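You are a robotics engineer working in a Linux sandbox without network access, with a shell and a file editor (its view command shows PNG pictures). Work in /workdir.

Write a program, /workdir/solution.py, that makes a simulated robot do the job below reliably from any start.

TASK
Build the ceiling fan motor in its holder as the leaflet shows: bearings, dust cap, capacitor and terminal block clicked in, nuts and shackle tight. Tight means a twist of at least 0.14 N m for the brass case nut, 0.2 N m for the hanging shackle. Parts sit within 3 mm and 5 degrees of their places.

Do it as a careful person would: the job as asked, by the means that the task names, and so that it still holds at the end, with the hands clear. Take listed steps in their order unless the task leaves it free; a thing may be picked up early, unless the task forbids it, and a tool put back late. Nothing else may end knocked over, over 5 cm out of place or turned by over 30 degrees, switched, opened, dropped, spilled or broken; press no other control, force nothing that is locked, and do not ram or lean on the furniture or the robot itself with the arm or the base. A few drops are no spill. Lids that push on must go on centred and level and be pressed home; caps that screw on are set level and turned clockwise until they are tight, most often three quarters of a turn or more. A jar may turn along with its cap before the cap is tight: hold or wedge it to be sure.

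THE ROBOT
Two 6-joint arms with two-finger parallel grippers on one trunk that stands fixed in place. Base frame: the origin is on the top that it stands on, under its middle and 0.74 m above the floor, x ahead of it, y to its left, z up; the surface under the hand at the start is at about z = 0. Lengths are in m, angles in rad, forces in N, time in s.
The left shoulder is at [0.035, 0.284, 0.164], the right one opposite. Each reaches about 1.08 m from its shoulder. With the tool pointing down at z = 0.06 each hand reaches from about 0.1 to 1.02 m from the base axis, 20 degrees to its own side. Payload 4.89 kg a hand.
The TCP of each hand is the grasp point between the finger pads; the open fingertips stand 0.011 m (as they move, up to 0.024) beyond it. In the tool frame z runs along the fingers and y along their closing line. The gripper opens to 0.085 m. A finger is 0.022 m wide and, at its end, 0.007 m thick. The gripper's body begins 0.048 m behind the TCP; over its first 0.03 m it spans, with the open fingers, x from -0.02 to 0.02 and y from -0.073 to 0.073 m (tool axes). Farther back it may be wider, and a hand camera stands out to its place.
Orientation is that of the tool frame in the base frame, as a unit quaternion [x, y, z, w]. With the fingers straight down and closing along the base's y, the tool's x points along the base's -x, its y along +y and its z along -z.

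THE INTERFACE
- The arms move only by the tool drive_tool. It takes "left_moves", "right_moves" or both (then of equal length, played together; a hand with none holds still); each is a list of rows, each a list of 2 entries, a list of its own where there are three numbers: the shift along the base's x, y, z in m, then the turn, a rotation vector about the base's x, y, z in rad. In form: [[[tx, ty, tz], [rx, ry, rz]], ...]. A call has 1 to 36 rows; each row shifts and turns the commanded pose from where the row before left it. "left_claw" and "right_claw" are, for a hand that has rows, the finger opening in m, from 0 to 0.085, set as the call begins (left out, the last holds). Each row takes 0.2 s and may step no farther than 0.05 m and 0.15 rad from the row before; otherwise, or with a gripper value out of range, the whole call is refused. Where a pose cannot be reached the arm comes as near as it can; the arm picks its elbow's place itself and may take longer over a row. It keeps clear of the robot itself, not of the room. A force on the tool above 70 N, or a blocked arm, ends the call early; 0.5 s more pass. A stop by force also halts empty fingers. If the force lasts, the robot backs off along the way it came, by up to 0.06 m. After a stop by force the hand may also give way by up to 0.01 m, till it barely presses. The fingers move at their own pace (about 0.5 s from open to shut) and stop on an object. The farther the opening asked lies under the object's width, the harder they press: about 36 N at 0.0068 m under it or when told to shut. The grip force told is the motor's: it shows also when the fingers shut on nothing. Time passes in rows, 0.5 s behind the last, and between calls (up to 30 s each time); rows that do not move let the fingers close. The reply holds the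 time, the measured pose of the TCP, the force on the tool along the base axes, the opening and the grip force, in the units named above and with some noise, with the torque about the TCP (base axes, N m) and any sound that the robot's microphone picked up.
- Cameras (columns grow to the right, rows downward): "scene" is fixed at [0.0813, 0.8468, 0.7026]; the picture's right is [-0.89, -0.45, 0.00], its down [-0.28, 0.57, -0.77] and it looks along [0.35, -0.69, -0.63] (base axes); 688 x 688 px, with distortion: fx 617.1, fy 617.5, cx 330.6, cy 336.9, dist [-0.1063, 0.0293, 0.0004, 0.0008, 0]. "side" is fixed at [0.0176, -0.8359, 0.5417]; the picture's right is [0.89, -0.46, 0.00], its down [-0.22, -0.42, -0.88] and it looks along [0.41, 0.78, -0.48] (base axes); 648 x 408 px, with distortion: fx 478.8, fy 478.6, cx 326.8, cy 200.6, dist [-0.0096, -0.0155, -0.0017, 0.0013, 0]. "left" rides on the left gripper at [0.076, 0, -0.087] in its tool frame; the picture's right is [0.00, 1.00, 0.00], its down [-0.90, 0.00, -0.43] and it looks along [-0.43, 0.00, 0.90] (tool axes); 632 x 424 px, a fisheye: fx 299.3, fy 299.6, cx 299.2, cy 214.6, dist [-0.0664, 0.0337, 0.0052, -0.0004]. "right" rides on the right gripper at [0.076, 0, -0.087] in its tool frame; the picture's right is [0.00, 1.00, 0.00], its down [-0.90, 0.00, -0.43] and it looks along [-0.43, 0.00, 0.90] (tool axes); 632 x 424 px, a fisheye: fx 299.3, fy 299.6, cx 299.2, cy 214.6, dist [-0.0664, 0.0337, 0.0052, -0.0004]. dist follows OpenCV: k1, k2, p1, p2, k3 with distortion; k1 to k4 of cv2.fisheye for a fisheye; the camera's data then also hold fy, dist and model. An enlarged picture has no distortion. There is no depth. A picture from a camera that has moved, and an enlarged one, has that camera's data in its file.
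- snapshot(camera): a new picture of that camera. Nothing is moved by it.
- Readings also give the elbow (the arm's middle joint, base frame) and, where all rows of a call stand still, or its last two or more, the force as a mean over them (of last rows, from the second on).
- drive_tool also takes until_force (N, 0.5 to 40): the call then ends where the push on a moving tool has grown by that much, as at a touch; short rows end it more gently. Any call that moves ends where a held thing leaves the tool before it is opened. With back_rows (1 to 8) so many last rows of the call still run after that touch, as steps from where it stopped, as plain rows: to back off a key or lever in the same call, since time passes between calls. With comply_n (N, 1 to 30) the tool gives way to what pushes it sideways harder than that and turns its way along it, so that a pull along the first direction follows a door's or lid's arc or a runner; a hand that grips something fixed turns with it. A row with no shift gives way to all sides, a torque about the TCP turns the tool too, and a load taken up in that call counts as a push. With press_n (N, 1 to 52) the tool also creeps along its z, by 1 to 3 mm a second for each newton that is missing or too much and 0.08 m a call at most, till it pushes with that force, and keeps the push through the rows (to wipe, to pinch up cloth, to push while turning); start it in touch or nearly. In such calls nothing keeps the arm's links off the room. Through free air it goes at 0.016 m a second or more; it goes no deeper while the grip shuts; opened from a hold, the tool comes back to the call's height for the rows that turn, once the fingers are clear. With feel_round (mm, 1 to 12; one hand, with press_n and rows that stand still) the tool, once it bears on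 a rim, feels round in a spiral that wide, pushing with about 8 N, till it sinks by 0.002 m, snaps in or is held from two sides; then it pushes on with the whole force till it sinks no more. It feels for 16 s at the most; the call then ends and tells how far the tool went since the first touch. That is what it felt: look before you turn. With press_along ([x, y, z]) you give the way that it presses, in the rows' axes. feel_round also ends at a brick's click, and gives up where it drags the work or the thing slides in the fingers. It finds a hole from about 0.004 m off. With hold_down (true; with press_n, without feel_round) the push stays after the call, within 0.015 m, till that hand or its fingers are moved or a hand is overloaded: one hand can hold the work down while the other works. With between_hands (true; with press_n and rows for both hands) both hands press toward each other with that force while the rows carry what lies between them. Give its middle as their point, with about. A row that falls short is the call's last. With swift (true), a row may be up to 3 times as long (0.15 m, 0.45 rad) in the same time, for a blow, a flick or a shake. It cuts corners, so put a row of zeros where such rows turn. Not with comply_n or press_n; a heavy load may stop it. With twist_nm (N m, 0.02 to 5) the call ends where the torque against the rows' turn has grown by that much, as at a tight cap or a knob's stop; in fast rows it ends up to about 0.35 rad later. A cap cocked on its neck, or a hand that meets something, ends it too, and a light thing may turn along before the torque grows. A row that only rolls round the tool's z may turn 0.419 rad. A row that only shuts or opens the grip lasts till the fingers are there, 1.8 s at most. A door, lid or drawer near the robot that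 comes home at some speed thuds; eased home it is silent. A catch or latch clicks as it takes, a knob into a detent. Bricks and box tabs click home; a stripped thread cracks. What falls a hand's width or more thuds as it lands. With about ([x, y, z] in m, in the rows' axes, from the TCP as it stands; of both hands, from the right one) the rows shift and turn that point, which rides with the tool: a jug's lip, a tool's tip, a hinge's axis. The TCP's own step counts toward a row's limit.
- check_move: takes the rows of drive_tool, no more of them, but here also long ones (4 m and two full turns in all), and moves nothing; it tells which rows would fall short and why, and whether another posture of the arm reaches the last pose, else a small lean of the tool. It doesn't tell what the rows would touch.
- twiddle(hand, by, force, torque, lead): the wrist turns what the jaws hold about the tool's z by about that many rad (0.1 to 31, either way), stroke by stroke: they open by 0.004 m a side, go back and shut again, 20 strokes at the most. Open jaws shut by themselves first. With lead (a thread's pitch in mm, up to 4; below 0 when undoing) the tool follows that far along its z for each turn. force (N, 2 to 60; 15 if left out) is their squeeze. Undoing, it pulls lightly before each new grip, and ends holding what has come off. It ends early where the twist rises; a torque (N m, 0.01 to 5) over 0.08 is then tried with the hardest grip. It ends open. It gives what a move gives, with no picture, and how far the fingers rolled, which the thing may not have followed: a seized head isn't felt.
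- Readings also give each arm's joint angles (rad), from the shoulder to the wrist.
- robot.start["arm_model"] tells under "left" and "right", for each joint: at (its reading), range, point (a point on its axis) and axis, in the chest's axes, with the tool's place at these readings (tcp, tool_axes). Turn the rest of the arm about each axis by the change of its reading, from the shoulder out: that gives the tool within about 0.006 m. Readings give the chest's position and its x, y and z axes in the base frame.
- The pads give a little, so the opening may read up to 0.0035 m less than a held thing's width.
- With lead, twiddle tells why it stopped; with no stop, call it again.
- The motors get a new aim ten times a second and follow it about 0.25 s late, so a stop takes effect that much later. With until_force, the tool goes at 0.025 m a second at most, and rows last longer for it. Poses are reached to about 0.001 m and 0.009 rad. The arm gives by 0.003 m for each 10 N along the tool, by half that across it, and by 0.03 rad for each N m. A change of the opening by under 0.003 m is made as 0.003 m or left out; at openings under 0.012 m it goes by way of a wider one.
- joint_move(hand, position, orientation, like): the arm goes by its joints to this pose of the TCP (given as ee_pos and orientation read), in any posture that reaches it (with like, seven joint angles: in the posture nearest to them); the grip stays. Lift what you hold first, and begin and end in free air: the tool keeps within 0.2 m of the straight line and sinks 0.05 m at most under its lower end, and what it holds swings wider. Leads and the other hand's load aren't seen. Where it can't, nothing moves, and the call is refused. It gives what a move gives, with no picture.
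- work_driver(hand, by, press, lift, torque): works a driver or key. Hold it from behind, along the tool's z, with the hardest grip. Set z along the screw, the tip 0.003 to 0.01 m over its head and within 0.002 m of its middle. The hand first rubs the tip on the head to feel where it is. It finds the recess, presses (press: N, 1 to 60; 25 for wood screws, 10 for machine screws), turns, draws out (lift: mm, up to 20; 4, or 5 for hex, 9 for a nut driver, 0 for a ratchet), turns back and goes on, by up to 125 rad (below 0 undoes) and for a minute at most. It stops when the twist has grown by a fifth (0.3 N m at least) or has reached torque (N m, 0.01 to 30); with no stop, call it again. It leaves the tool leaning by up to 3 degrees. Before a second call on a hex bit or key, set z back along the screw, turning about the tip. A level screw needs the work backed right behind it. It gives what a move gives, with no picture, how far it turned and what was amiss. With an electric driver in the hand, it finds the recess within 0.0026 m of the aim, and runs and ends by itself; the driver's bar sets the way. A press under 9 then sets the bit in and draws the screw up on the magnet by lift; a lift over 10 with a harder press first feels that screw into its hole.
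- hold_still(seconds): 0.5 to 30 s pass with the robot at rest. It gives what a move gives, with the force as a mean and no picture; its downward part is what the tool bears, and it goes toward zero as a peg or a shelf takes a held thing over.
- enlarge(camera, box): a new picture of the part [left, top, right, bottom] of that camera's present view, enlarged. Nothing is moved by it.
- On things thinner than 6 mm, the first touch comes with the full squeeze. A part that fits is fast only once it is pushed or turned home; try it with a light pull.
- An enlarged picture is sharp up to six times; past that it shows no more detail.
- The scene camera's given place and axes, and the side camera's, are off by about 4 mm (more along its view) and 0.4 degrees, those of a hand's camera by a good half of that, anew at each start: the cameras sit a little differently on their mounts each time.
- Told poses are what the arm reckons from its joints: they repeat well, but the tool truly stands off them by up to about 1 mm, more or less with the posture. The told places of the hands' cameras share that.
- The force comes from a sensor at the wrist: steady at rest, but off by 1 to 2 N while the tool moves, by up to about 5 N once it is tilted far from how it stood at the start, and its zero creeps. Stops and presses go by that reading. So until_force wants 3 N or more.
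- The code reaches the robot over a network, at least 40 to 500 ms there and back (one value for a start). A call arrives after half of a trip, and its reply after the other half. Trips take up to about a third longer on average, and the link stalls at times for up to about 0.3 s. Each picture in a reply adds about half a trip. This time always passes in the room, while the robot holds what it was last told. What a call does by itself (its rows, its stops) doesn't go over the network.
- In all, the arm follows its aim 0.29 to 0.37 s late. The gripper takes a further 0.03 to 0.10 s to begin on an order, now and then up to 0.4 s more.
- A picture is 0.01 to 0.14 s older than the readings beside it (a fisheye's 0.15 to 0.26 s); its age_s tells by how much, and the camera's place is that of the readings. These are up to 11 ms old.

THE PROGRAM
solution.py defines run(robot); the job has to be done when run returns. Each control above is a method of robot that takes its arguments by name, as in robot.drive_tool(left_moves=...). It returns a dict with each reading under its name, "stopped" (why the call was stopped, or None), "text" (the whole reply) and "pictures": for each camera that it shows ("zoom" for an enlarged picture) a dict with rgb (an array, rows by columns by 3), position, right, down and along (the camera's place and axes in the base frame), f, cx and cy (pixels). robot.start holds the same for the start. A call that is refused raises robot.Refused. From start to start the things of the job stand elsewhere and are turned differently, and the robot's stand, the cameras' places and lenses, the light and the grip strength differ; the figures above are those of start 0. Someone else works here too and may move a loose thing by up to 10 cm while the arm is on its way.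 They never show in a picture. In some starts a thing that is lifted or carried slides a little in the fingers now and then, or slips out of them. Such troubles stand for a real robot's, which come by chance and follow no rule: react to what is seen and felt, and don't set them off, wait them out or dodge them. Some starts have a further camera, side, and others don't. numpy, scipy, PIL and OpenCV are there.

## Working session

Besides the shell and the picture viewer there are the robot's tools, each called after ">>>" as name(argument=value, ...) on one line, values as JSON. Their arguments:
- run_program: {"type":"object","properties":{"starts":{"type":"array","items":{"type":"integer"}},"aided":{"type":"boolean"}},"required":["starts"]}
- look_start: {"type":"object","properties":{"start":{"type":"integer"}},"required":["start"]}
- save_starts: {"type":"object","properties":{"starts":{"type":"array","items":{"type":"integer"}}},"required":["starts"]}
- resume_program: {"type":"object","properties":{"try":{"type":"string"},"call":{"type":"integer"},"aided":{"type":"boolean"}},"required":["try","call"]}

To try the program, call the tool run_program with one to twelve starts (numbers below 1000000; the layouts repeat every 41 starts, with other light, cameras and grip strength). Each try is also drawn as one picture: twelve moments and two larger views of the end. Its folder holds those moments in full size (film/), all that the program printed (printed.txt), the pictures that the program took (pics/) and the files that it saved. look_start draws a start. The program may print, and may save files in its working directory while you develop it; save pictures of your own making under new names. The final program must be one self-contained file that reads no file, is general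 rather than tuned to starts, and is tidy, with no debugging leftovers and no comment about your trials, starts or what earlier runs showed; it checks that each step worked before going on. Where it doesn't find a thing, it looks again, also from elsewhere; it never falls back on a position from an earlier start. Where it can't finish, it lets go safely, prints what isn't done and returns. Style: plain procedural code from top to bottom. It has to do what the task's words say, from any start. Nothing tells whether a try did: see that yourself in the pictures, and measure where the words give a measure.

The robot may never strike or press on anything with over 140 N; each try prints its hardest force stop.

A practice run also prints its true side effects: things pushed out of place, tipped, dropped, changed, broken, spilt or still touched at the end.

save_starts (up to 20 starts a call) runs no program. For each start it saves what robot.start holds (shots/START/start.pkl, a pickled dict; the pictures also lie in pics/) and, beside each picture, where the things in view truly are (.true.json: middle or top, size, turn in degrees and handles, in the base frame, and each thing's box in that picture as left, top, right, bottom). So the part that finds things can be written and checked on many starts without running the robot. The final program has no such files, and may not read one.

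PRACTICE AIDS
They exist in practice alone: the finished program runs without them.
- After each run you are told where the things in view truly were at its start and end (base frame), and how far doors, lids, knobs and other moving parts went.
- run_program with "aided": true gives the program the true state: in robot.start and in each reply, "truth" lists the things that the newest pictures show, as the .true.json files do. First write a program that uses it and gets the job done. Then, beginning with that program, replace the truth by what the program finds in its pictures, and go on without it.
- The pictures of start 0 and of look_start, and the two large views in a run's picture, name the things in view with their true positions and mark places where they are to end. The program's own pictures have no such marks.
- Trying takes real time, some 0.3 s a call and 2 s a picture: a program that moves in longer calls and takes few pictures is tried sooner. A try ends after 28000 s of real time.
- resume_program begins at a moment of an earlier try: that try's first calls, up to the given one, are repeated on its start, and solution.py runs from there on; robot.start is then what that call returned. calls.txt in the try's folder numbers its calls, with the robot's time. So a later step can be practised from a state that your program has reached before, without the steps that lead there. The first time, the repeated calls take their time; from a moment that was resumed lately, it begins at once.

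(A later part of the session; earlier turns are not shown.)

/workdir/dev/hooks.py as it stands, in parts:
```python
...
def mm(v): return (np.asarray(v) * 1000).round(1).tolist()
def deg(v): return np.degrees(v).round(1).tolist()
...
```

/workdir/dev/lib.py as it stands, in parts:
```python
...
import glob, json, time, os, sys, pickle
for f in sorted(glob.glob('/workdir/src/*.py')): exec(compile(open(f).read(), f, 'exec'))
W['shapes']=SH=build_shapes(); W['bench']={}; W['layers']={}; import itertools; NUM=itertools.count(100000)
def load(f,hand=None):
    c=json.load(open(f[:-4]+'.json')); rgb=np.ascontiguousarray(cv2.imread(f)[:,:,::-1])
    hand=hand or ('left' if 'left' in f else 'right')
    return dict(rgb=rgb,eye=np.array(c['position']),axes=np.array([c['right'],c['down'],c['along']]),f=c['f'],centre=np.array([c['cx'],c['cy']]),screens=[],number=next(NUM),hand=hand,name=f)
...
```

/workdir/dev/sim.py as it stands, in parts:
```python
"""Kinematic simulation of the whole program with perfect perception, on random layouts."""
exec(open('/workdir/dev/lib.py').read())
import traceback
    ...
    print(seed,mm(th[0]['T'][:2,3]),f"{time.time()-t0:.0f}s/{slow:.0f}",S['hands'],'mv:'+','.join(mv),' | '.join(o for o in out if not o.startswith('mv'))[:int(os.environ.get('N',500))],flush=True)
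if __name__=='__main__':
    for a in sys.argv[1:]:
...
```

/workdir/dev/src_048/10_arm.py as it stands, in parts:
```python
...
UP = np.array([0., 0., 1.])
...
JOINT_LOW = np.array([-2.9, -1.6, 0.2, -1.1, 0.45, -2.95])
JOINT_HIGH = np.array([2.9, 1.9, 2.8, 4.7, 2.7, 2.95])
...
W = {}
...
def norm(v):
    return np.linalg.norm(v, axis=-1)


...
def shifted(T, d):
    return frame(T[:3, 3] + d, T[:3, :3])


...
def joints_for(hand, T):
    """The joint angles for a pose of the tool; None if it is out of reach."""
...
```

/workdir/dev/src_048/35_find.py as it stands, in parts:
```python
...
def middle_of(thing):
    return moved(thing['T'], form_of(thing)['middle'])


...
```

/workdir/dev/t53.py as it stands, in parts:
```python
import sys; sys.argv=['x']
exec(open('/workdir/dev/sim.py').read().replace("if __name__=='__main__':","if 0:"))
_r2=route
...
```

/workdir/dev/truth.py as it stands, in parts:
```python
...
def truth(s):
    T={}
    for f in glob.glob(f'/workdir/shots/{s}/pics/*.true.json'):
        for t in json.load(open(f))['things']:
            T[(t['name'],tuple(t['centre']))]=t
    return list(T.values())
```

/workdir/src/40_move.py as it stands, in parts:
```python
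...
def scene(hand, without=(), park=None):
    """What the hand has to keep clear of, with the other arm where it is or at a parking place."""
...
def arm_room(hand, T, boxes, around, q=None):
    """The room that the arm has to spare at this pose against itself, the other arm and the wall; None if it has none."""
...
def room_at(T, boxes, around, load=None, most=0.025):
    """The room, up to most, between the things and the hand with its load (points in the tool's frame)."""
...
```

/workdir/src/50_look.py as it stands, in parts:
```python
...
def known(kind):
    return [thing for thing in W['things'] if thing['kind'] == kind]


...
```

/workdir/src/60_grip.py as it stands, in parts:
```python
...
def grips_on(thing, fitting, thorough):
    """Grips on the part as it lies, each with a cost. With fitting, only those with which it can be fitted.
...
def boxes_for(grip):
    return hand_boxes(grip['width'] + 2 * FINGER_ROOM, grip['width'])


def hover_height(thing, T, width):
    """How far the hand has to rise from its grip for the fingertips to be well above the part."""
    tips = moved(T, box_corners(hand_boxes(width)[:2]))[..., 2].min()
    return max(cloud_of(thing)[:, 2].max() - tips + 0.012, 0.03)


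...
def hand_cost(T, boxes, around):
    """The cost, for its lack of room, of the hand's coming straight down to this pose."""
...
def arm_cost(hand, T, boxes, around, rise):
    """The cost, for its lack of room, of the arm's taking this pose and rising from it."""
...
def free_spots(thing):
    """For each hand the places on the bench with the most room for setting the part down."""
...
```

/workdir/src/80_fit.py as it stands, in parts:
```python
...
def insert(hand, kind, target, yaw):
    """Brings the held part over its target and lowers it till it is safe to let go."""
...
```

```bash
cd /workdir && cat src/50_look.py
```

```text
# ---------------------------------------------------------------- looking round

SEARCH_ORDER = [['cover'], ['canopy'], ['stator'], ['rotor ring'], ['carrier plate'],
                ['blue bearing', 'red bearing', 'dust cap'], ['washer'],
                ['capacitor', 'shackle', 'terminal block', 'sleeve', 'spacer', 'nut']]
KEYED = ('cover', 'carrier plate', 'terminal block', 'shackle')
PIECE_OF = {'shaft': ('stator',), 'stud': ('case',), 'stud in washer': ('case', 'washer')}
REVERSIBLE = ('red bearing', 'blue bearing', 'spacer', 'sleeve', 'washer')


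def begin(robot):
    W.clear()
    W.update(robot=robot, reading=robot.start, shapes=build_shapes(), things=[], held={}, bench={}, aim={}, lens={},
             pictured={}, misread={}, mount={}, offset={}, parked={}, last_seen=np.zeros(3), heard=False,
             misses=[], awkward=[], layers={}, taken=0, surroundings=np.array([[2., 0, 0]]), wall=0.64)
    for hand in HANDS:
        W['misread'][hand], W['mount'][hand], W['offset'][hand], W['parked'][hand] = [], np.eye(4), np.zeros(3), None
        W['lens'][hand] = (robot.start if hand in robot.start['pictures'] else call('snapshot', camera=hand))['pictures'][hand]
        note_camera(hand, W['lens'][hand])


def measure_bench(hand, pics):
    tone = np.vstack([tones(pic['rgb'][::4, ::4]).reshape(-1, 3) for pic in pics])
    W['bench'][hand] = np.median(tone[(tone[:, 1] > 0.1) & (tone[:, 2] > 0.1)], 0)
    W['layers'].clear()


def from_above(hand, x, y):
    """A wide picture of the bench round this place, in a list that is empty if the hand cannot get there."""
    leans = (0.35, 0.55, 0.15) if x < 0.33 else (0., 0.2, 0.4)
    poses = [view_pose(downward(np.pi + yaw, lean), np.array([x - 0.07 * (lean == 0), y, z]), 0, 0)
             for z in (0.41, 0.37) for yaw in (0, 0.5, -0.5) for lean in leans]
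    return [photo(hand, (x, y, 0), 0.2)] if first_free(hand, poses) else []


def spot_case(hand):
    """Finds the case roughly."""
    for x, y in ((0.36, -0.03), (0.42, 0.1), (0.42, -0.15)):
        for pic in from_above(hand, x, y):
            measure_bench(hand, [pic])
            W.pop('case', None)
            for thing in find(['case'], [pic], []):
                if thing['score'] > 0.45:
                    return dict(thing, T=frame(thing['T'][:3, 3] * (1, 1, 0), rot(heading(thing['T'][:3, 0]) * UP)))
    raise Trouble('the case is nowhere to be seen')


def find_holder():
    """Finds the case in its holder, and measures on it the cameras' mounts and how the two arms' readings differ."""
    cases = {}
    for hand in HANDS:
        if W['aim'][hand][0, 3] > 0.5:
            glide(hand, shifted(W['aim'][hand], (0.5 - W['aim'][hand][0, 3], 0, 0.02)), 0.03)
    for hand in HANDS:
        make_way(hand, 1)
        W['case'] = spot_case(hand)
        W['surroundings'], W['wall'] = surroundings(), W['case']['T'][0, 3] + WALL
        middle, pics = W['case']['T'][:3, 3] + 0.03 * UP, []
        for height, yaw in ((0.21, 0), (0.1, 0), (0.1, 2.2), (0.1, -2.2), (0.21, -1.6), (0.21, 1.6)):
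            if first_free(hand, [frame(middle + height * UP, downward(np.pi + yaw * share)) for share in (1, 0.8, 0.6, 0.4)]):
                pics.append(photo(hand, middle, 0.092))
        if len(pics) < 4:
            raise Trouble(f'the {hand} hand cannot get round the case')
        cases[hand] = measure_mount(hand, pics)
    middle = np.mean([T[:3, 3] for T in cases.values()], 0) * [1, 1, 0]
    for hand in HANDS:
        W['offset'][hand] = W['offset'][hand] + middle - cases[hand][:3, 3]
        W['aim'][hand] = shifted(W['aim'][hand], middle - cases[hand][:3, 3])
    W['case']['T'] = frame(middle, rot(np.mean([heading(T[:3, 0]) for T in cases.values()]) * UP))
    W['things'] = [W['case'], dict(kind='holder', T=W['case']['T'])]


def survey_places(shift=0.):
    """Each hand's places for pictures from above that together show the whole bench."""
    x, y, _ = W['case']['T'][:3, 3]
    return [(hand, ahead + shift, y + columns[i] + shift * MIRROR[hand][1])
            for hand, columns in (('left', (0.05, 0.3)), ('right', (-0.17, -0.4)))
            for ahead, i in ((0.22, 0), (x + 0.15, 0), (x + 0.2, 1), (0.27, 1))]


def survey_pictures():
    pics = []
    for hand in HANDS[::-1]:
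        make_way(hand, 1)
        taken = [pic for place in survey_places() if place[0] == hand for pic in from_above(*place)]
        measure_bench(hand, taken)
        pics += taken
    return pics


def note_stand(stator):
    """Notes the wooden stand that a stator hides beneath it."""
    W['things'] = [thing for thing in W['things'] if thing['kind'] != 'stand']
    W['things'].append(dict(kind='stand', T=frame(stator['T'][:3, 3] * (1, 1, 0))))


def add_found(wanted, pics):
    """Looks for the wanted kinds in the pictures and notes them as loose parts."""
    for group in SEARCH_ORDER:
        if group == ['washer'] and not known('tray'):
            washers = find(['washer'] * 2, pics, W['things'])
            W['things'] += find(['tray'], pics, W['things'] + washers) + find(['stand'], pics, W['things'])
            if known('stator') and not known('stand'):
                note_stand(known('stator')[0])
        W['things'] += [dict(thing, loose=True) for thing in find([kind for kind in wanted if kind in group], pics, W['things'])]


def known(kind):
    return [thing for thing in W['things'] if thing['kind'] == kind]


def forget(thing):
    W['things'] = [other for other in W['things'] if other is not thing]


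def screened(pic, thing):
    """The picture, with the other things that hide some of this one noted as its screens."""
    points, screens = thinned(cloud_of(thing), 60), pic['screens'][:1]
    for other in W['things']:
        near = norm(middle_of(other) - middle_of(thing)) < form_of(other)['size'] + form_of(thing)['size'] + 0.06
        if near and other is not thing and other['kind'] not in PIECE_OF.get(thing['kind'], ()):
            faces = moved(other['T'], form_of(other)['faces'])
            if hidden(pic['eye'], points + 0.001 * UP, faces).mean() > 0.03:
                screens = screens + [faces]
    return dict(pic, screens=screens)


def unobstructed(eye, thing):
    """The share of the thing that no other thing hides from there."""
    points, share = thinned(cloud_of(thing), 30) + 0.002 * UP, 1.
    line = np.linspace(middle_of(thing), eye, 12)
    for other in W['things']:
        if other is not thing and norm(line - middle_of(other)).min() < form_of(other)['size'] + form_of(thing)['size']:
            share -= hidden(moved(inverse(other['T']), eye), moved(inverse(other['T']), points), form_of(other)['faces']).mean()
    return share


def hand_costs(point):
    """How far it goes against the grain to use each hand at this point."""
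    return {hand: 3 * max(0., point[1] * MIRROR[hand][1] + 0.03) + 0.15 * (W['parked'][hand] is not None) for hand in HANDS}


def close_ups(thing, size):
    """Two pictures of the thing from near by, from directions that differ."""
    point, boxes, costs = middle_of(thing), hand_boxes(0.085), hand_costs(middle_of(thing))
    options = []
    for side, park, yaw in product(HANDS, range(len(PARKS)), np.arange(12) * np.pi / 6):
        away = abs(rotvec(downward(yaw) @ tool(side)[:3, :3].T)[2])
        away += 8 * abs(thing['T'][:3, 2] @ level(yaw + np.pi / 2)) ** 2 * (thing['kind'] == 'capacitor')
        cost = costs[side] + 0.3 * (W['parked'][OTHER[side]] != park) + 0.1 * away
        for lean, far in product((0, 0.3, 0.55, 0.8), (0, 0.07, 0.14)):
            slants = (lean * 0.6 - 0.08, lean * 0.3 + 0.5)
            options += [(cost + lean + 12 * far + extra, side, park, yaw, lean, far, np.add(slants, shift))
                        for extra, shift in ((0, (0, 0)), (0.7, (0.3, 0.2)), (0.7, (0, -0.2)))]
    arounds = {(side, park): scene(side, park=park) for side in HANDS for park in range(len(PARKS))}
    best = (np.inf,)
    for cost, side, park, yaw, lean, far, slants in sorted(options, key=lambda option: option[0]):
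        if cost > best[0]:
            break
        poses = [view_pose(downward(yaw, lean), point, 0.185 + 0.8 * size + far, slant) for slant in slants]
        around = arounds[side, park]
        if all(arm_room(side, T, boxes, around) is not None and room_at(T, boxes, around) > 0.02 for T in poses):
            cost += 2 * sum(1 - unobstructed(moved(T, CAMERA_AT), thing) for T in poses)
            best = min(best, (cost, side, park, poses), key=lambda item: item[0])
    if best[0] == np.inf:
        raise Trouble(f"no view of the {thing['kind']}")
    _, side, park, poses = best
    make_way(side, park)
    pics = []
    for T in poses:
        travel(side, T, claw=0.085)
        pics.append(photo(side, point, size))
    return pics


def leaning_axes(kind):
    """All ways a part may lie or lean, some 15 degrees apart."""
    tips = [np.zeros(3)] + [level(a * 2 * np.pi / n) * angle for angle, n in ((0.27, 6), (0.55, 12), (0.8, 12)) for a in range(n)]
    kept, round_part = [], kind not in ('shackle', 'terminal block')
    for tip in tips if round_part else tips[:7]:
        for way, period, _ in KINDS[kind][3][:None if round_part else 1]:
            for R in rest_axes(way, period):
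                R = rot(tip) @ R
                nearest = max((abs(R[:, 2] @ K[:, 2]) if kind in REVERSIBLE else R[:, 2] @ K[:, 2] for K in kept), default=0)
                if not round_part or nearest < 0.975:
                    kept.append(R)
    return kept


def best_pose(kind, axes, middle, pics, reach, tries):
    """The best match in the pictures of a part with one of these axes, round the middle: (score, pose)."""
    form = W['shapes'][kind]
    poses = [frame(middle - R @ form['middle'], R) for R in axes]
    best = (-1, None)
    for _, T in search(form, poses, pics, reach, 0.8 * MM, np.arange(-14, 15, 2) * MM)[:tries]:
        T = search(form, [T], pics, 2 * MM, 0.5 * MM, np.arange(-3, 4) * MM)[0][1]
        T = fit(form, T, pics, (2, 2, 2, 6, 6, 6), reaches=(1.5, 1, 0.7, 0.5, 0.35, 0.25))
        best = max(best, (match(form, T, pics), T), key=lambda item: item[0])
    return best


def lay_flat(thing, pics):
    """Puts a part that was measured as lying nearly flat on something exactly so."""
    form, T = form_of(thing), thing['T']
    ups = [rot(way)[2] * sign for way, _, _ in KINDS[thing['kind']][3] for sign in (1, -1)]
    if thing['kind'] not in KEYED and len(ups) > 2:
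        ups.append(unit(T[2, :3] * (1, 1, 0)))
    up = max(ups, key=lambda up: up @ T[2, :3])
    if up @ T[2, :3] > np.cos(0.07):
        T = turned(T, swing(T[:3, :3] @ up, UP), middle_of(thing))
        low = (form['cloud'] @ up).min() + T[2, 3]
        others = [other for other in W['things'] if other is not thing]
        drop = min((z - low for z in supports(middle_of(thing), others)), key=abs)
        T = shifted(T, drop * UP * (abs(drop) < 0.0025))
        thing['T'] = fit(form, T, pics, (1, 1, 0.02, 0.02, 0.02, 2), reaches=(0.7, 0.5, 0.35, 0.25))


def turned_to_marks(marks, T, pics, span):
    """The pose turned about its own axis, by up to span degrees, to where the pictures show its holes or studs."""
    form = W['shapes'][marks]
    poses = [T @ frame(R=rot(angle * UP)) for angle in np.radians(np.arange(-span, span + 0.1, 0.5))]
    T = max(poses, key=lambda T: sum(match_map(form, T, pic, shrink_for(pic, T, 0.7 * MM), 0)[0, 0] for pic in pics))
    return fit(form, T, pics, (0.01, 0.01, 0.01, 0.01, 0.01, 1), T[:3, :3], reaches=(0.7, 0.5, 0.35))


def red_end_first(T, pics):
    """The capacitor's pose, or that pose end for end, whichever has its red end where the pictures show it."""
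    form = W['shapes']['capacitor']

    def merit(T):
        redness = 0
        for pic in pics:
            uv, paint, area = painted(form, T, pic, 2000)
            red = paint == list(PAINTS).index('copper')
            if red.any():
                redness += slide_sum(layer(pic, 1, 'copper'), uv[red], area[red, None], 1, 0)[0, 0] - 0.5 * area[red].sum()
        return match(form, T, pics) + redness / (20 * MM) ** 2

    return max((T, fit(form, T @ frame(38 * MM * UP, rot(ON_HEAD)), pics, (1, 1, 1, 2, 2, 2))), key=merit)


def inspect(thing):
    """Measures a loose part's pose, and its kind, from near by. Tells whether it was there."""
    kind, middle, small = thing['kind'], middle_of(thing), form_of(thing)['size'] < 0.04
    pics = close_ups(thing, form_of(thing)['size'] + 0.016)
    pics = [screened(pic, thing) if small else pic for pic in pics]
    axes = [rot([0, 0, yaw]) @ thing['T'][:3, :3] for yaw in (0, -0.15, 0.15)]
    score, T = best_pose(kind, axes, middle, pics, 0.01, 2)
    if score < 0.72 and small:
        for other in ('nut', 'spacer') if kind in ('nut', 'spacer') else (kind,):
            rival = best_pose(other, leaning_axes(other), middle, pics, 0.012, 6)
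            if rival[0] > score + 0.02:
                (score, T), kind = rival, other
    if score < (0.62 if kind == 'washer' else 0.42):
        return False
    if kind != thing['kind']:
        doubles = [other for other in W['things'] if other.get('loose') and other['kind'] == kind and not other.get('sure')]
        if doubles:
            min(doubles, key=lambda other: other['score'])['kind'] = thing['kind']
    thing.update(kind=kind, T=red_end_first(T, pics) if kind == 'capacitor' else T, score=score, sure=True)
    lay_flat(thing, pics)
    if kind == 'cover':
        thing['T'] = turned_to_marks('holes', thing['T'], pics, 60)
    if kind == 'stator' and ON_STAND / 2 < thing['T'][2, 3] < 2 * ON_STAND and tilt_of(thing['T']) < 0.1:
        note_stand(thing)
    for tray in known('tray') if kind == 'washer' else ():
        across, _, height = moved(inverse(tray['T']), middle_of(thing)) / MM - (RAIL, 0, 0)
        tray['T'] = tray['T'] @ frame((across * MM * (abs(across) < 8 and height > 18), 0, 0))
    return True


def look_near(thing, spot):
    """Forgets where a part was that has dropped or been moved, and looks for it round the spot."""
    forget(thing)
    W['last_seen'], hand = spot, min(HANDS, key=hand_costs(spot).get)
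    make_way(hand, 1)
    pics = from_above(hand, max(spot[0], 0.22), spot[1])
    for found in find([thing['kind']], pics, W['things']) if pics else ():
        log('found near', found['kind'], round(found['score'], 2), mm(middle_of(found)))
        W['things'] += [dict(found, loose=True, chosen=1)] * (found['score'] > 0.42)


def confirmed(thing, kind):
    """Inspects a part, and looks for it if it is not there. Tells whether it is there and of this kind."""
    if not inspect(thing):
        look_near(thing, middle_of(thing))
        return False
    return thing['kind'] == kind


def locate(kind):
    """A loose part of this kind, measured from near by. If none is where it was, the bench is searched again."""
    for _ in range(4):
        loose = [thing for thing in known(kind) if thing.get('loose')]
        if loose:
            thing = max(loose, key=lambda thing: thing['score'] + (thing['T'][2, 2] > 0.95) + thing.get('chosen', 0))
            if confirmed(thing, kind):
                return thing
    phantoms, near = [], W['last_seen']
    for shift in (0, 0.06):
        pics = []
        places = sorted(survey_places(shift), key=lambda place: norm(near[:2] - place[1:]))
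        for hand, x, y in places:
            make_way(hand, 1)
            pics += from_above(hand, x, y)
            last = (hand, x, y) == places[-1]
            for _ in range(3 if last else 1):
                for thing in find([kind], pics if last else pics[-1:], W['things'] + phantoms):
                    log('found again', kind, round(thing['score'], 2), mm(middle_of(thing)))
                    if last or thing['score'] > 0.5:
                        phantoms.append(dict(thing))
                        W['things'].append(thing)
                        thing['loose'] = True
                        if not inspect(thing):
                            forget(thing)
                        elif thing['kind'] == kind:
                            return thing
    raise Lost(f'the {kind} cannot be found')
```

```bash
cd /workdir && V=1 N=100 python3 dev/sim.py 3 | grep -v -E "rolled|window|twist|slid to|press|stroke|gripped|set down|height after" | sed -n 10,40p; ls /tmp/stuck_3_*; diff dev/src_048/60_grip.py src/60_grip.py
```

```text
plan ['left', 0, 40] 1.06 -120.0
located washer -1 0.97 [421.5, -386.7, 19.8] 0.1
plan ['right', 0, 0] 2.48 60.0
located washer -1 0.95 [404.2, -344.1, 20.7] 0.0
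plan ['right', 0, 0] 2.37 -165.0
located washer -1 0.88 [438.9, -429.1, 18.8] 0.1
plan ['right', 0, 0] 2.32 -60.0
located nut -1 0.71 [397.3, -476.4, 10.0] 90.6
TROUBLE the fingers have no room at the nut
located nut -1 0.7 [334.4, -205.7, 9.8] 89.0
move nut ['right', 0, 60] 1.29 [320.0, -185.0, 0.0]
located nut -1 0.7 [320.0, -185.0, 14.0] 0.0
plan ['right', 0, 0] 3.04 -60.0
located nut -1 0.67 [238.9, -160.7, 9.8] 89.0
move nut ['right', 0, 60] 1.25 [215.0, 100.0, 0.0]
located nut -1 0.67 [215.0, 100.0, 14.0] 0.0
plan ['left', 0, 0] 2.43 120.0
located nut -1 0.71 [397.3, -476.4, 10.0] 90.6
TROUBLE the fingers have no room at the nut
located nut -1 0.71 [397.3, -476.4, 10.0] 90.6
TROUBLE the fingers have no room at the nut
located nut -1 0.71 [397.3, -476.4, 10.0] 90.6
TROUBLE the fingers have no room at the nut
located blue bearing -1 0.92 [266.6, -304.8, 5.3] 0.3
plan ['right', 0, 40] 1.98 -30.0
located dust cap -1 0.91 [215.6, -60.1, 6.0] 0.1
plan ['right', 0, 40] 1.46 -75.0
located carrier plate -1 0.73 [309.3, 378.7, 14.8] 0.1
plan ['left', 0, 50] 1.2 135.0
located terminal block -1 0.73 [558.2, -322.8, 8.6] 0.9
plan ['right', 0, 30] 3.9 180.0
/tmp/stuck_3_1.pkl
/tmp/stuck_3_2.pkl
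/tmp/stuck_3_4.pkl
/tmp/stuck_3_5.pkl
/tmp/stuck_3_6.pkl
116,119c116,125
< def arm_fits(hand, T, boxes, around, rise):
<     """Tells whether the arm can take this pose, rise from it, and still has a little room to roll."""
<     rooms = (arm_room(hand, shifted(T, z * UP), boxes, around) for z in {0, rise / 2, rise})
<     return all(room is not None for room in rooms) and abs(joints_for(hand, T)[5]) < JOINT_HIGH[5] - 0.12
---
> def arm_cost(hand, T, boxes, around, rise):
>     """The cost, for its lack of room, of the arm's taking this pose and rising from it."""
>     room = 0.012
>     for z in (0, rise, rise / 2):
>         q = joints_for(hand, shifted(T, z * UP))
>         room = min(room, arm_room(hand, shifted(T, z * UP), boxes, around) or 0)
>         if room < 0.002:
>             return np.inf
>         room = min(room, 0.05 * min(*(q - JOINT_LOW), *(JOINT_HIGH - q)))
>     return np.inf if room < 0.002 else 0.004 / room - 0.004 / 0.012
133c139,140
<             if cost < best[0] and arm_fits(hand, T, boxes, around, 0.09):
---
>             cost += arm_cost(hand, T, boxes, around, 0.09) if cost < best[0] else 0
>             if cost < best[0]:
160c167,168
<         if cost < best['cost'] and arm_fits(hand, T, boxes, around, hover_height(thing, T, grip['width'])):
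---
>         cost += arm_cost(hand, T, boxes, around, hover_height(thing, T, grip['width'])) if cost < best['cost'] else 0
>         if cost < best['cost']:
172c180,181
<     grid = grid[[within_reach('part', spot + (0.06, 0, 0)) and within_reach('part', spot - (0, 0.05, 0)) for spot in grid]]
---
>     grid = grid[[within_reach('part', spot + (0.06, 0, 0)) and within_reach('part', spot - (0, 0.05, 0))
>                  and spot[0] < W['wall'] - 0.09 and all(norm(spot - bad) > 0.06 for bad in W['awkward']) for spot in grid]]
194c203
<             if hand_cost(T, boxes, around) < 0.2 and arm_fits(hand, T, boxes, around, 0.05) and norm(spot - middle_of(thing)) > 0.02:
---
>             if hand_cost(T, boxes, around) + arm_cost(hand, T, boxes, around, 0.05) < 0.4 and norm(spot - middle_of(thing)) > 0.02:
```

```bash
cd /workdir && grep -n "nut" runs/048_start3/log.txt | grep -E "move|located|plan|TROUBLE" | head; cat > dev/t54.py <<'E'
import sys; f=sys.argv[1]; sys.argv=['x']
exec(open('/workdir/dev/sim.py').read().replace("if __name__=='__main__':","if 0:"))
s=pickle.load(open(f,'rb')); W.update(s['W']); S.update(s['S'])
thing=min((t for t in known('nut') if t.get('loose')),key=lambda t:t.get('chosen',0))
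print(mm(middle_of(thing)),deg(thing['T'][:3,2]) if 0 else thing['T'][:3,2].round(2), [(o['kind'],mm(middle_of(o))) for o in W['things'] if norm(middle_of(o)-middle_of(thing))<.15], 'wall',W['wall'])
print({h:[(round(c,2),mm(p)) for c,p in v] for h,v in free_spots(thing).items()})
around=scene('right',[thing],0); rows=[]
for g in grips_on(thing,False,True):
    T=g['T']@g['G']; b=boxes_for(g); hc=hand_cost(T,b,around)
    if hc<np.inf:
        rise=hover_height(thing,T,g['width']); q=joints_for('right',T)
        rows.append((round(g['cost']+hc,2),g['lean'],round(g['width']*1e3),round(hc,2),[None if r is None else round(r*1e3,1) for r in (arm_room('right',shifted(T,z*UP),b,around) for z in (0,rise))],round(arm_cost('right',T,b,around,rise),2),None if q is None else q.round(2).tolist()))
print(len(rows))
for r in sorted(rows,key=lambda r:r[0])[:25]: print(r)
print(JOINT_LOW,JOINT_HIGH)
E
python3 dev/t54.py /tmp/stuck_3_1.pkl
```

```text
119:[268 634s] inspect nut -> nut p087 0.73 [335.4, -205.7, 9.8] moved 0.3 tilt 90.0 true-est [-0.4, -0.3, 0.2]
120:[268 634s] located nut 87 0.73 [335.4, -205.7, 9.8] 90.0
121:[268 634s] move nut ['right', 0, 50] 1.23 [320.0, -185.0, 0.0]
127:[283 669s] inspect nut -> nut p091 0.73 [320.3, -185.2, 14.0] moved 0.4 tilt 0.0 true-est [-0.3, 0.2, -0.0]
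128:[283 669s] located nut 91 0.73 [320.3, -185.2, 14.0] 0.0
191:[388 899s] inspect nut -> nut p099 0.7 [401.7, -478.2, 21.8] moved 2.5 tilt 90.0 true-est [0.3, 0.2, 0.2]
192:[388 899s] located nut 99 0.7 [401.7, -478.2, 21.8] 90.0
193:[388 899s] move nut ['right', 0, 60] 1.78 [620.0, -380.0, 0.0]
199:[405 941s] inspect nut -> nut p103 0.66 [619.9, -379.6, 14.0] moved 0.4 tilt 0.0 true-est [0.1, -0.4, 0.0]
200:[405 941s] located nut 103 0.66 [619.9, -379.6, 14.0] 0.0Traceback (most recent call last):
  File "/workdir/dev/t54.py", line 3, in <module>
    s=pickle.load(open(f,'rb')); W.update(s['W']); S.update(s['S'])
_pickle.UnpicklingError: invalid load key, '\x0a'.
```

```bash
cd /workdir && sed -i 's/f=sys.argv\[1\]/FN=sys.argv[1]/; s/open(f,/open(FN,/' dev/t54.py; ls /tmp/stuck_18_* /tmp/stuck_24_*; for f in $(ls -t /tmp/stuck_18_* | head -1) $(ls -t /tmp/stuck_24_* | head -1); do python3 dev/t54.py $f | cut -c1-400 | head -16; done
```

```text
/tmp/stuck_18_12.pkl
/tmp/stuck_18_14.pkl
/tmp/stuck_18_16.pkl
/tmp/stuck_18_4.pkl
/tmp/stuck_18_7.pkl
/tmp/stuck_18_8.pkl
/tmp/stuck_18_9.pkl
/tmp/stuck_24_1.pkl
/tmp/stuck_24_4.pkl
/tmp/stuck_24_5.pkl
/tmp/stuck_24_6.pkl
[566.4, 207.7, 9.8] [-0.47 -0.88  0.  ] [('nut', [566.4, 207.7, 9.8])] wall 0.725
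{'right': [(np.float64(0.46), [200.0, 55.0, 0.0]), (np.float64(0.48), [200.0, -5.0, 0.0]), (np.float64(0.5), [200.0, -65.0, 0.0])], 'left': [(np.float64(0.29), [560.0, 280.0, 0.0]), (np.float64(0.3), [620.0, 280.0, 0.0]), (np.float64(0.3), [500.0, 265.0, 0.0])]}
0
[-2.9  -1.6   0.2  -1.1   0.45 -2.95] [2.9  1.9  2.8  4.7  2.7  2.95]
[550.0, -241.8, 14.0] [-0.  0. -1.] [('sleeve', [426.4, -258.9, 13.5]), ('nut', [550.0, -241.8, 14.0])] wall 0.675
{'right': [(np.float64(0.29), [545.0, -320.0, 0.0]), (np.float64(0.32), [545.0, -380.0, 0.0]), (np.float64(0.6), [290.0, -170.0, 0.0])], 'left': [(np.float64(0.47), [395.0, 160.0, 0.0]), (np.float64(0.48), [335.0, 160.0, 0.0]), (np.float64(0.49), [395.0, 220.0, 0.0])]}
0
[-2.9  -1.6   0.2  -1.1   0.45 -2.95] [2.9  1.9  2.8  4.7  2.7  2.95]
```

```bash
cd /workdir && cat >> dev/t54.py <<'E'
gs=grips_on(thing,False,True); print(len(gs), thing.get('chosen'), [ (o['kind'],mm(middle_of(o))) for o in known('nut')])
print(sorted([round(room_at(g['T']@g['G'],boxes_for(g),around)*1e3,1) for g in gs])[::-1][:10])
E
ls -lt /tmp/stuck_18_* /tmp/stuck_24_*;  for f in $(ls -t /tmp/stuck_18_* | head -1) $(ls -t /tmp/stuck_24_* | head -1); do python3 dev/t54.py $f | cut -c1-400 | tail -2; done
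```

```text
-rw-r--r-- 1 agent agent   64402 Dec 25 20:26 /tmp/stuck_24_6.pkl
-rw-r--r-- 1 agent agent   64402 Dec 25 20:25 /tmp/stuck_24_5.pkl
-rw-r--r-- 1 agent agent   64402 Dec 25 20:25 /tmp/stuck_24_4.pkl
-rw-r--r-- 1 agent agent   64658 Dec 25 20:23 /tmp/stuck_18_9.pkl
-rw-r--r-- 1 agent agent   64658 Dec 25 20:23 /tmp/stuck_18_8.pkl
-rw-r--r-- 1 agent agent   64658 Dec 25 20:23 /tmp/stuck_18_7.pkl
-rw-r--r-- 1 agent agent   63229 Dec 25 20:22 /tmp/stuck_18_4.pkl
-rw-r--r-- 1 agent agent 2089443 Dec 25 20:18 /tmp/stuck_24_1.pkl
-rw-r--r-- 1 agent agent 2024526 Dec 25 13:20 /tmp/stuck_18_16.pkl
-rw-r--r-- 1 agent agent 2024526 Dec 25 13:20 /tmp/stuck_18_14.pkl
-rw-r--r-- 1 agent agent 2024520 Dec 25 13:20 /tmp/stuck_18_12.pkl
300 -2 [('nut', [438.0, -20.4, 64.5]), ('nut', [566.4, 207.7, 9.8]), ('nut', [328.8, 43.4, 64.5])]
[np.float32(-2.0), np.float32(-2.0), np.float32(-2.0), np.float32(-2.0), np.float32(-2.0), np.float32(-2.0), np.float32(-2.0), np.float32(-2.0), np.float32(-2.0), np.float32(-2.0)]
1248 -2 [('nut', [388.0, -20.9, 64.5]), ('nut', [279.3, 43.7, 64.5]), ('nut', [550.0, -241.8, 14.0])]
[np.float32(0.4), np.float32(0.0), np.float32(0.0), np.float32(0.0), np.float32(-0.8), np.float32(-1.0), np.float32(-1.0), np.float32(-1.4), np.float32(-1.4), np.float32(-1.9)]
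```

```bash
cd /workdir && sed "s#/workdir/src/#/workdir/dev/src_048/#" dev/lib.py > /tmp/lib48.py && sed "s#/workdir/dev/lib.py#/tmp/lib48.py#" dev/sim.py > /tmp/sim48.py && (N=200 python3 /tmp/sim48.py 18 3 & N=200 python3 /tmp/sim48.py 24; wait); grep -n "LEAFLET\|^WALL\|BENCH_SIDES" src/*.py | head -20; sed -n '/^def within_reach/,/^$/p' src/35_find.py; ls shots | wc -l
```

```text
24 [315.0, -20.0] 31s/5 rrrllrrrrrrlrrrrlr mv:spa,nut,sha !nut:the fingers have no room at the nut | GAVEUP nut
18 [365.0, -20.0] 37s/7 rllrlrrrrrrrrrrllr mv:red,nut,nut,sha !nut:the fingers have no room at the nut | !nut:the fingers have no room at the nut | GAVEUP nut
3 [367.4, -19.9] 30s/5 rlrrlrrrrrrrlrlrlr mv:nut,sha !nut:the fingers have no room at the nut | !nut:the fingers have no room at the nut | GAVEUP nut
src/35_find.py:33:BENCH_SIDES = (-0.53, 0.44)
src/35_find.py:34:LEAFLET_FOOT, LEAFLET_TOP, LEAFLET_HALF = 0.165, (0.329, 0.265), 0.215
src/35_find.py:35:WALL = 0.36
src/35_find.py:77:        solids.append(W['case']['T'][:3, 3] + [(x, y, z) for x, z in ((LEAFLET_FOOT, 0), LEAFLET_TOP, (WALL, 0))
src/35_find.py:78:                                               for y in (-LEAFLET_HALF, LEAFLET_HALF)])
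src/35_find.py:111:    return spot[0] > 0.03 and x < (LEAFLET_FOOT if abs(y) < LEAFLET_HALF - 0.01 else WALL) and BENCH_SIDES[0] < y < BENCH_SIDES[1] + 0.015
src/35_find.py:166:    spots.sort(key=lambda spot: spot[1] > (W['case']['T'][1, 3] + BENCH_SIDES[1] if 'case' in W else 1) - 0.012 or any(
src/40_move.py:17:    slope = [(LEAFLET_FOOT + s * (LEAFLET_TOP[0] - LEAFLET_FOOT), s * LEAFLET_TOP[1]) for s in np.linspace(0, 1, 32)]
src/40_move.py:18:    points = [(x, y, z) for x, z in slope for y in np.linspace(-LEAFLET_HALF, LEAFLET_HALF, 44)]
src/40_move.py:19:    points += [(x, y, z) for x0, z in slope[::2] for x in np.arange(x0, WALL, 0.02) for y in (-LEAFLET_HALF, LEAFLET_HALF)]
src/40_move.py:20:    points += [(x, BENCH_SIDES[1] + y, z) for x in np.arange(-0.12, WALL, 0.015)
src/60_grip.py:182:    room, edge = tree.query(grid[:, :2])[0] - form_of(thing)['size'], W['case']['T'][1, 3] + BENCH_SIDES[0]
def within_reach(kind, spot):
    if kind == 'case':
        return 0.2 < spot[0] < 0.55 and abs(spot[1]) < 0.25
    x, y, _ = spot - W['case']['T'][:3, 3]
    return spot[0] > 0.03 and x < (LEAFLET_FOOT if abs(y) < LEAFLET_HALF - 0.01 else WALL) and BENCH_SIDES[0] < y < BENCH_SIDES[1] + 0.015

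20
```

```bash
cd /workdir && cat dev/truth.py; python3 - <<'E'
import sys; sys.path.insert(0,'/workdir/dev')
from truth import truth
import numpy as np
t=truth(0); print(type(t)); 
for x in (t if isinstance(t,list) else t.values()): print({k:v for k,v in x.items() if k in('name','middle','centre','size','top','yaw','turn')})
E
```

```text
import json,glob,pickle
def truth(s):
    T={}
    for f in glob.glob(f'/workdir/shots/{s}/pics/*.true.json'):
        for t in json.load(open(f))['things']:
            T[(t['name'],tuple(t['centre']))]=t
    return list(T.values())
<class 'list'>
{'name': 'bright rotor ring', 'centre': [0.621, 0.421, 0.01], 'size': [0.12, 0.12, 0.02], 'yaw': 5.0}
{'name': 'rewound stator', 'centre': [0.441, -0.148, 0.082], 'size': [0.097, 0.097, 0.155], 'yaw': -69.0}
{'name': 'brass spacer', 'centre': [0.227, -0.244, 0.007], 'size': [0.022, 0.021, 0.014], 'yaw': -83.0}
{'name': 'small copper-brown cover', 'centre': [0.44, 0.23, 0.019], 'size': [0.16, 0.16, 0.037], 'yaw': -90.0}
{'name': 'case washer', 'centre': [0.438, -0.259, 0.021], 'size': [0.016, 0.016, 0.002], 'yaw': -90.0}
{'name': 'case washer', 'centre': [0.438, -0.305, 0.021], 'size': [0.016, 0.016, 0.002], 'yaw': -90.0}
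{'name': 'case washer', 'centre': [0.438, -0.351, 0.021], 'size': [0.016, 0.016, 0.002], 'yaw': -90.0}
{'name': 'blue carrier plate', 'centre': [0.204, 0.397, 0.014], 'size': [0.08, 0.08, 0.028], 'yaw': -13.0}
{'name': 'black rubber sleeve', 'centre': [0.301, -0.342, 0.014], 'size': [0.019, 0.018, 0.027], 'yaw': -51.0}
{'name': 'copper-brown canopy', 'centre': [0.176, 0.147, 0.034], 'size': [0.089, 0.087, 0.068], 'yaw': 104.0}
{'name': 'red-sealed bearing', 'centre': [0.184, -0.294, 0.005], 'size': [0.032, 0.031, 0.01], 'yaw': 33.0}
{'name': 'brass case nut', 'centre': [0.214, 0.016, 0.01], 'size': [0.02, 0.02, 0.028], 'yaw': 49.0}
{'name': 'brass case nut', 'centre': [0.238, -0.057, 0.01], 'size': [0.02, 0.02, 0.028], 'yaw': 30.0}
{'name': 'brass case nut', 'centre': [0.23, -0.382, 0.01], 'size': [0.02, 0.02, 0.028], 'yaw': 114.0}
{'name': 'blue-sealed bearing', 'centre': [0.261, -0.148, 0.006], 'size': [0.035, 0.034, 0.011], 'yaw': -2.0}
{'name': 'steel dust cap', 'centre': [0.548, -0.386, 0.006], 'size': [0.05, 0.05, 0.012], 'yaw': 168.0}
```

```bash
cd /workdir && python3 - <<'E'
import sys,pickle,glob; sys.path.insert(0,'/workdir/dev')
from truth import truth
import numpy as np
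import matplotlib
E
python3 - <<'E'
import sys,pickle,glob,cv2; sys.path.insert(0,'/workdir/dev')
from truth import truth
import numpy as np
im=np.full((760,1100,3),255,np.uint8)
def P(x,y): return (int(550-y*1000),int(400-x*1000))
cv2.rectangle(im,P(.165,.215),P(.36,-.215),(0,0,255),1); cv2.rectangle(im,P(.36,.44),P(-.33,-.53),(0,0,0),1)
for s in range(13):
    c=pickle.load(open(f'/workdir/dev/found{s}.pkl','rb'))[0]['T'][:3,3]
    for t in truth(s):
        p=np.array(t['centre'])-c; small=t['size'][0]<.06
        cv2.circle(im,P(*p[:2]),int(t['size'][0]*500),(255,0,0) if small else (180,180,180),1)
        if small and p[0]>.14 and abs(p[1])<.27: print(s,t['name'],(p*1000).round())
cv2.imwrite('/workdir/dev/m.png',im)
E
```

```text
3 black rubber sleeve [ 207. -262.   14.]
10 blue-sealed bearing [ 254. -260.    6.]Traceback (most recent call last):
  File "<stdin>", line 4, in <module>
ModuleNotFoundError: No module named 'matplotlib'
```

View /workdir/dev/m.png

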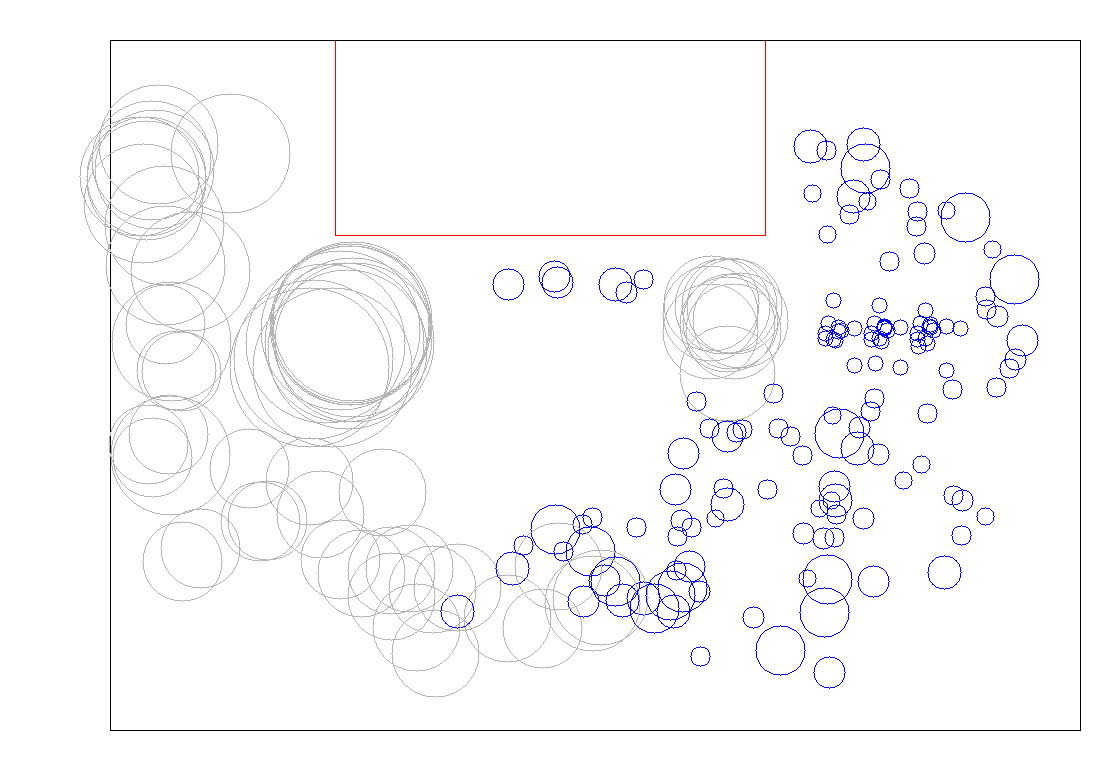

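```bash
cd /workdir; ls runs | grep -E "^03[78]"; ls dev/*.py | tr '\n' ' '; grep -l -i "washer" dev/*.py | tr '\n' ' '
```

```text
037_start0
037_start2
038_start0
dev/base0.py dev/common.py dev/e1.py dev/e10.py dev/e11.py dev/e12.py dev/e2.py dev/e20.py dev/e21.py dev/e3.py dev/e30.py dev/e31.py dev/e32.py dev/e33.py dev/e4.py dev/e5.py dev/e50.py dev/e6.py dev/e7.py dev/e8.py dev/e9.py dev/f13.py dev/go.py dev/hooks.py dev/hough.py dev/kin.py dev/lib.py dev/m1.py dev/m2.py dev/m3.py dev/m4.py dev/m5.py dev/meas.py dev/mont.py dev/nutyaw.py dev/ortho.py dev/plot.py dev/presses.py dev/q.py dev/show.py dev/sim.py dev/slides.py dev/sub.py dev/t1.py dev/t10.py dev/t11.py dev/t12.py dev/t13.py dev/t14.py dev/t15.py dev/t16.py dev/t17.py dev/t18.py dev/t19.py dev/t2.py dev/t20.py dev/t21.py dev/t22.py dev/t23.py dev/t24.py dev/t25.py dev/t26.py dev/t27.py dev/t28.py dev/t29.py dev/t3.py dev/t30.py dev/t31.py dev/t32.py dev/t33.py dev/t34.py dev/t35.py dev/t36.py dev/t4.py dev/t40.py dev/t41.py dev/t42.py dev/t43.py dev/t44.py dev/t5.py dev/t50.py dev/t51.py dev/t52.py dev/t53.py dev/t54.py dev/t6.py dev/t7.py dev/t8.py dev/t9.py dev/truth.py dev/e10.py dev/e11.py dev/e2.py dev/e20.py dev/e21.py dev/e6.py dev/e8.py dev/go.py dev/lib.py dev/m1.py dev/sim.py dev/t14.py dev/t27.py dev/t3.py dev/t6.py 
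```

```bash
cd /workdir && cat src/10_arm.py
```

```text
from itertools import product

import cv2
import numpy as np
from scipy.ndimage import maximum_filter
from scipy.spatial import cKDTree
from scipy.spatial.transform import Rotation

MM = 0.001
UP = np.array([0., 0., 1.])
HANDS = ('right', 'left')
OTHER = {'left': 'right', 'right': 'left'}
MIRROR = {'left': np.array([1., -1., 1.]), 'right': np.ones(3)}
SHOULDER = np.array([0.06, -0.42, 0.164])
JOINT_LOW = np.array([-2.9, -1.6, 0.2, -1.1, 0.45, -2.95])
JOINT_HIGH = np.array([2.9, 1.9, 2.8, 4.7, 2.7, 2.95])
CAMERA_AT = np.array([0.0757, 0., -0.087])
CAMERA_AXES = Rotation.from_euler('zy', [90, -25.5], degrees=True).as_matrix()
STILL = [[0, 0, 0], [0, 0, 0]]

W = {}


class Trouble(Exception):
    """A step did not work."""


class Missing(Trouble):
    """A part is not where it was thought to be."""


class Lost(Exception):
    """The job cannot be finished."""


# ---------------------------------------------------------------- geometry

def rot(v):
    return cv2.Rodrigues(np.asarray(v, float))[0]


def rotvec(R):
    return Rotation.from_matrix(R).as_rotvec()


def norm(v):
    return np.linalg.norm(v, axis=-1)


def unit(v):
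    v = np.asarray(v, float)
    return v / (norm(v)[..., None] + 1e-12)


def cross(a, b):
    return np.array([a[1] * b[2] - a[2] * b[1], a[2] * b[0] - a[0] * b[2], a[0] * b[1] - a[1] * b[0]])


def level(angle):
    return np.array([np.cos(angle), np.sin(angle), 0.])


def frame(p=(0, 0, 0), R=None):
    T = np.eye(4)
    T[:3, 3] = p
    if R is not None:
        T[:3, :3] = R
    return T


def inverse(T):
    return frame(-T[:3, :3].T @ T[:3, 3], T[:3, :3].T)


def moved(T, points):
    return points @ T[:3, :3].T + T[:3, 3]


def shifted(T, d):
    return frame(T[:3, 3] + d, T[:3, :3])


def turned(T, v, about=None):
    about = T[:3, 3] if about is None else about
    return frame(about + rot(v) @ (T[:3, 3] - about), rot(v) @ T[:3, :3])


def swing(a, b):
    """The shortest turn that takes direction a to direction b, as a rotation vector."""
    n = cross(a, b)
    return (unit(n) if norm(n) > 1e-9 else np.array([1., 0, 0])) * np.arctan2(norm(n), a @ b)


def heading(v):
    return np.arctan2(v[1], v[0])


def tilt_of(T):
    return np.arccos(np.clip(T[2, 2], -1, 1))


def downward(yaw, lean=0.):
    """Tool axes with the fingers down, leaning towards yaw. At a positive lean the camera is on the upper side."""
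    return rot([0, 0, yaw]) @ rot([0, np.pi - lean, 0]) @ rot([0, 0, np.pi])


# ---------------------------------------------------------------- the arms' shape

def joints_for(hand, T):
    """The joint angles for a pose of the tool; None if it is out of reach."""
    m = MIRROR[hand]
    z, x = T[:3, 2] * m, T[:3, 0] * m
    w = T[:3, 3] * m - 0.242 * z - SHOULDER
    r = np.hypot(w[0], w[1])
    if r < 0.15:
        return None
    q1 = heading(w) - np.arcsin(0.134 / r)
    ahead, side = level(q1), level(q1 + np.pi / 2)
    u = unit(cross(z, side))
    a, b = (w - 0.1 * u) @ ahead, (w - 0.1 * u)[2]
    c = (a * a + b * b - 0.425 ** 2 - 0.392 ** 2) / (2 * 0.425 * 0.392)
    if abs(c) > 1:
        return None
    q3 = np.arccos(c)
    q2 = np.arctan2(a, b) - np.arctan2(0.392 * np.sin(q3), 0.425 + 0.392 * c)
    q = np.array([q1, q2, q3, q2 + q3 + np.arctan2(u[2], u @ ahead), np.arccos(z @ side),
                  np.arctan2(x @ cross(u, z), -x @ u)])
    return q if np.all(q > JOINT_LOW) and np.all(q < JOINT_HIGH) else None


def arm_at(hand, q):
    """The tool's frame, and balls (x, y, z, radius) that fill the arm: 28 for its links, then 12 for its wrist."""
    ahead, side = level(q[0]), level(q[0] + np.pi / 2)
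    elbow = SHOULDER + 0.425 * (ahead * np.sin(q[1]) + UP * np.cos(q[1]))
    wrist = elbow + 0.392 * (ahead * np.sin(q[1] + q[2]) + UP * np.cos(q[1] + q[2]))
    u = ahead * np.cos(q[3] - q[1] - q[2]) + UP * np.sin(q[3] - q[1] - q[2])
    z = side * np.cos(q[4]) + cross(side, u) * np.sin(q[4])
    x = cross(u, z) * np.sin(q[5]) - u * np.cos(q[5])
    w = wrist + 0.134 * side + 0.1 * u
    links = [(SHOULDER - 0.14 * UP, SHOULDER + 0.01 * UP, 0.072, 4),
             (SHOULDER + 0.06 * side, SHOULDER + 0.16 * side, 0.066, 4),
             (0.9 * SHOULDER + 0.1 * elbow + 0.138 * side, elbow + 0.138 * side, 0.058, 9),
             (elbow + 0.01 * side, elbow + 0.16 * side, 0.064, 3),
             (0.9 * elbow + 0.1 * wrist, 0.15 * elbow + 0.85 * wrist, 0.046, 8),
             (wrist - 0.02 * side, wrist + 0.09 * side, 0.047, 4),
             (w - 0.125 * u, w - 0.04 * u, 0.047, 3),
             (w - 0.025 * z, w + 0.09 * z, 0.045, 5)]
    m = MIRROR[hand]
    balls = np.vstack([np.c_[np.linspace(a, b, n) * m, np.full(n, r)] for a, b, r, n in links])
    return frame((w + 0.242 * z) * m, np.c_[x * m, cross(z * m, x * m), z * m]), balls


def finger_reach(width):
    """How far the fingertips stand beyond the TCP at this opening."""
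    return 0.0243 - 0.05715 + np.sqrt(0.05715 ** 2 - ((width - 0.012) / 2) ** 2)


def hand_boxes(width, shut=None):
    """Low and high corners of boxes that fill the hand while it shuts from width to shut. The pads come first."""
    shut = width if shut is None else shut
    tip, root = finger_reach(shut) / MM, finger_reach(width) / MM - 37.5
    a, b = shut / 2 / MM, width / 2 / MM
    finger = [(-11, a, root, 11, b + 7, tip), (-8, a + 7, root, 8, b + 14, tip - 6),
              (-14, a + 1, root - 22, 14, b + 36, root + 4)]
    boxes = [box for x0, y0, z0, x1, y1, z1 in finger
             for box in ((x0, y0, z0, x1, y1, z1), (x0, -y1, z0, x1, -y0, z1))]
    span = 67 + b / 5
    boxes += [(-21, -span, -100, 21, span, -46), (-21, a - 8, -50, 21, b + 20, root - 8),
              (-21, -b - 20, -50, 21, 8 - a, root - 8), (-40, -32, -160, 40, 32, -98), (-26, -41, -160, 26, 41, -98),
              (-58, -22, -122, -30, 22, -80), (62, -17, -116, 101, 17, -79), (38, -8, -128, 75, 8, -100)]
    return np.array(boxes).reshape(-1, 2, 3) * MM


def box_gaps(boxes, points):
    """Distance of every point from every box."""
    middle, half = np.float32([boxes.mean(1), (boxes[:, 1] - boxes[:, 0]) / 2])[..., None]
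    squares = 0
    for i, along in enumerate(np.ascontiguousarray(points.T, np.float32)):
        squares = squares + np.maximum(abs(along - middle[:, i]) - half[:, i], 0) ** 2
    return np.sqrt(squares)


def ball_gap(a, b):
    return (norm(a[:, None, :3] - b[:, :3]) - a[:, None, 3] - b[:, 3]).min()


def own_gap(T, balls, boxes):
    """How near the hand and wrist come to their own arm."""
    hand = box_gaps(boxes, moved(inverse(T), balls[:28, :3])) - balls[:28, 3]
    return min(hand.min(), ball_gap(balls[32:], balls[:17]))
```

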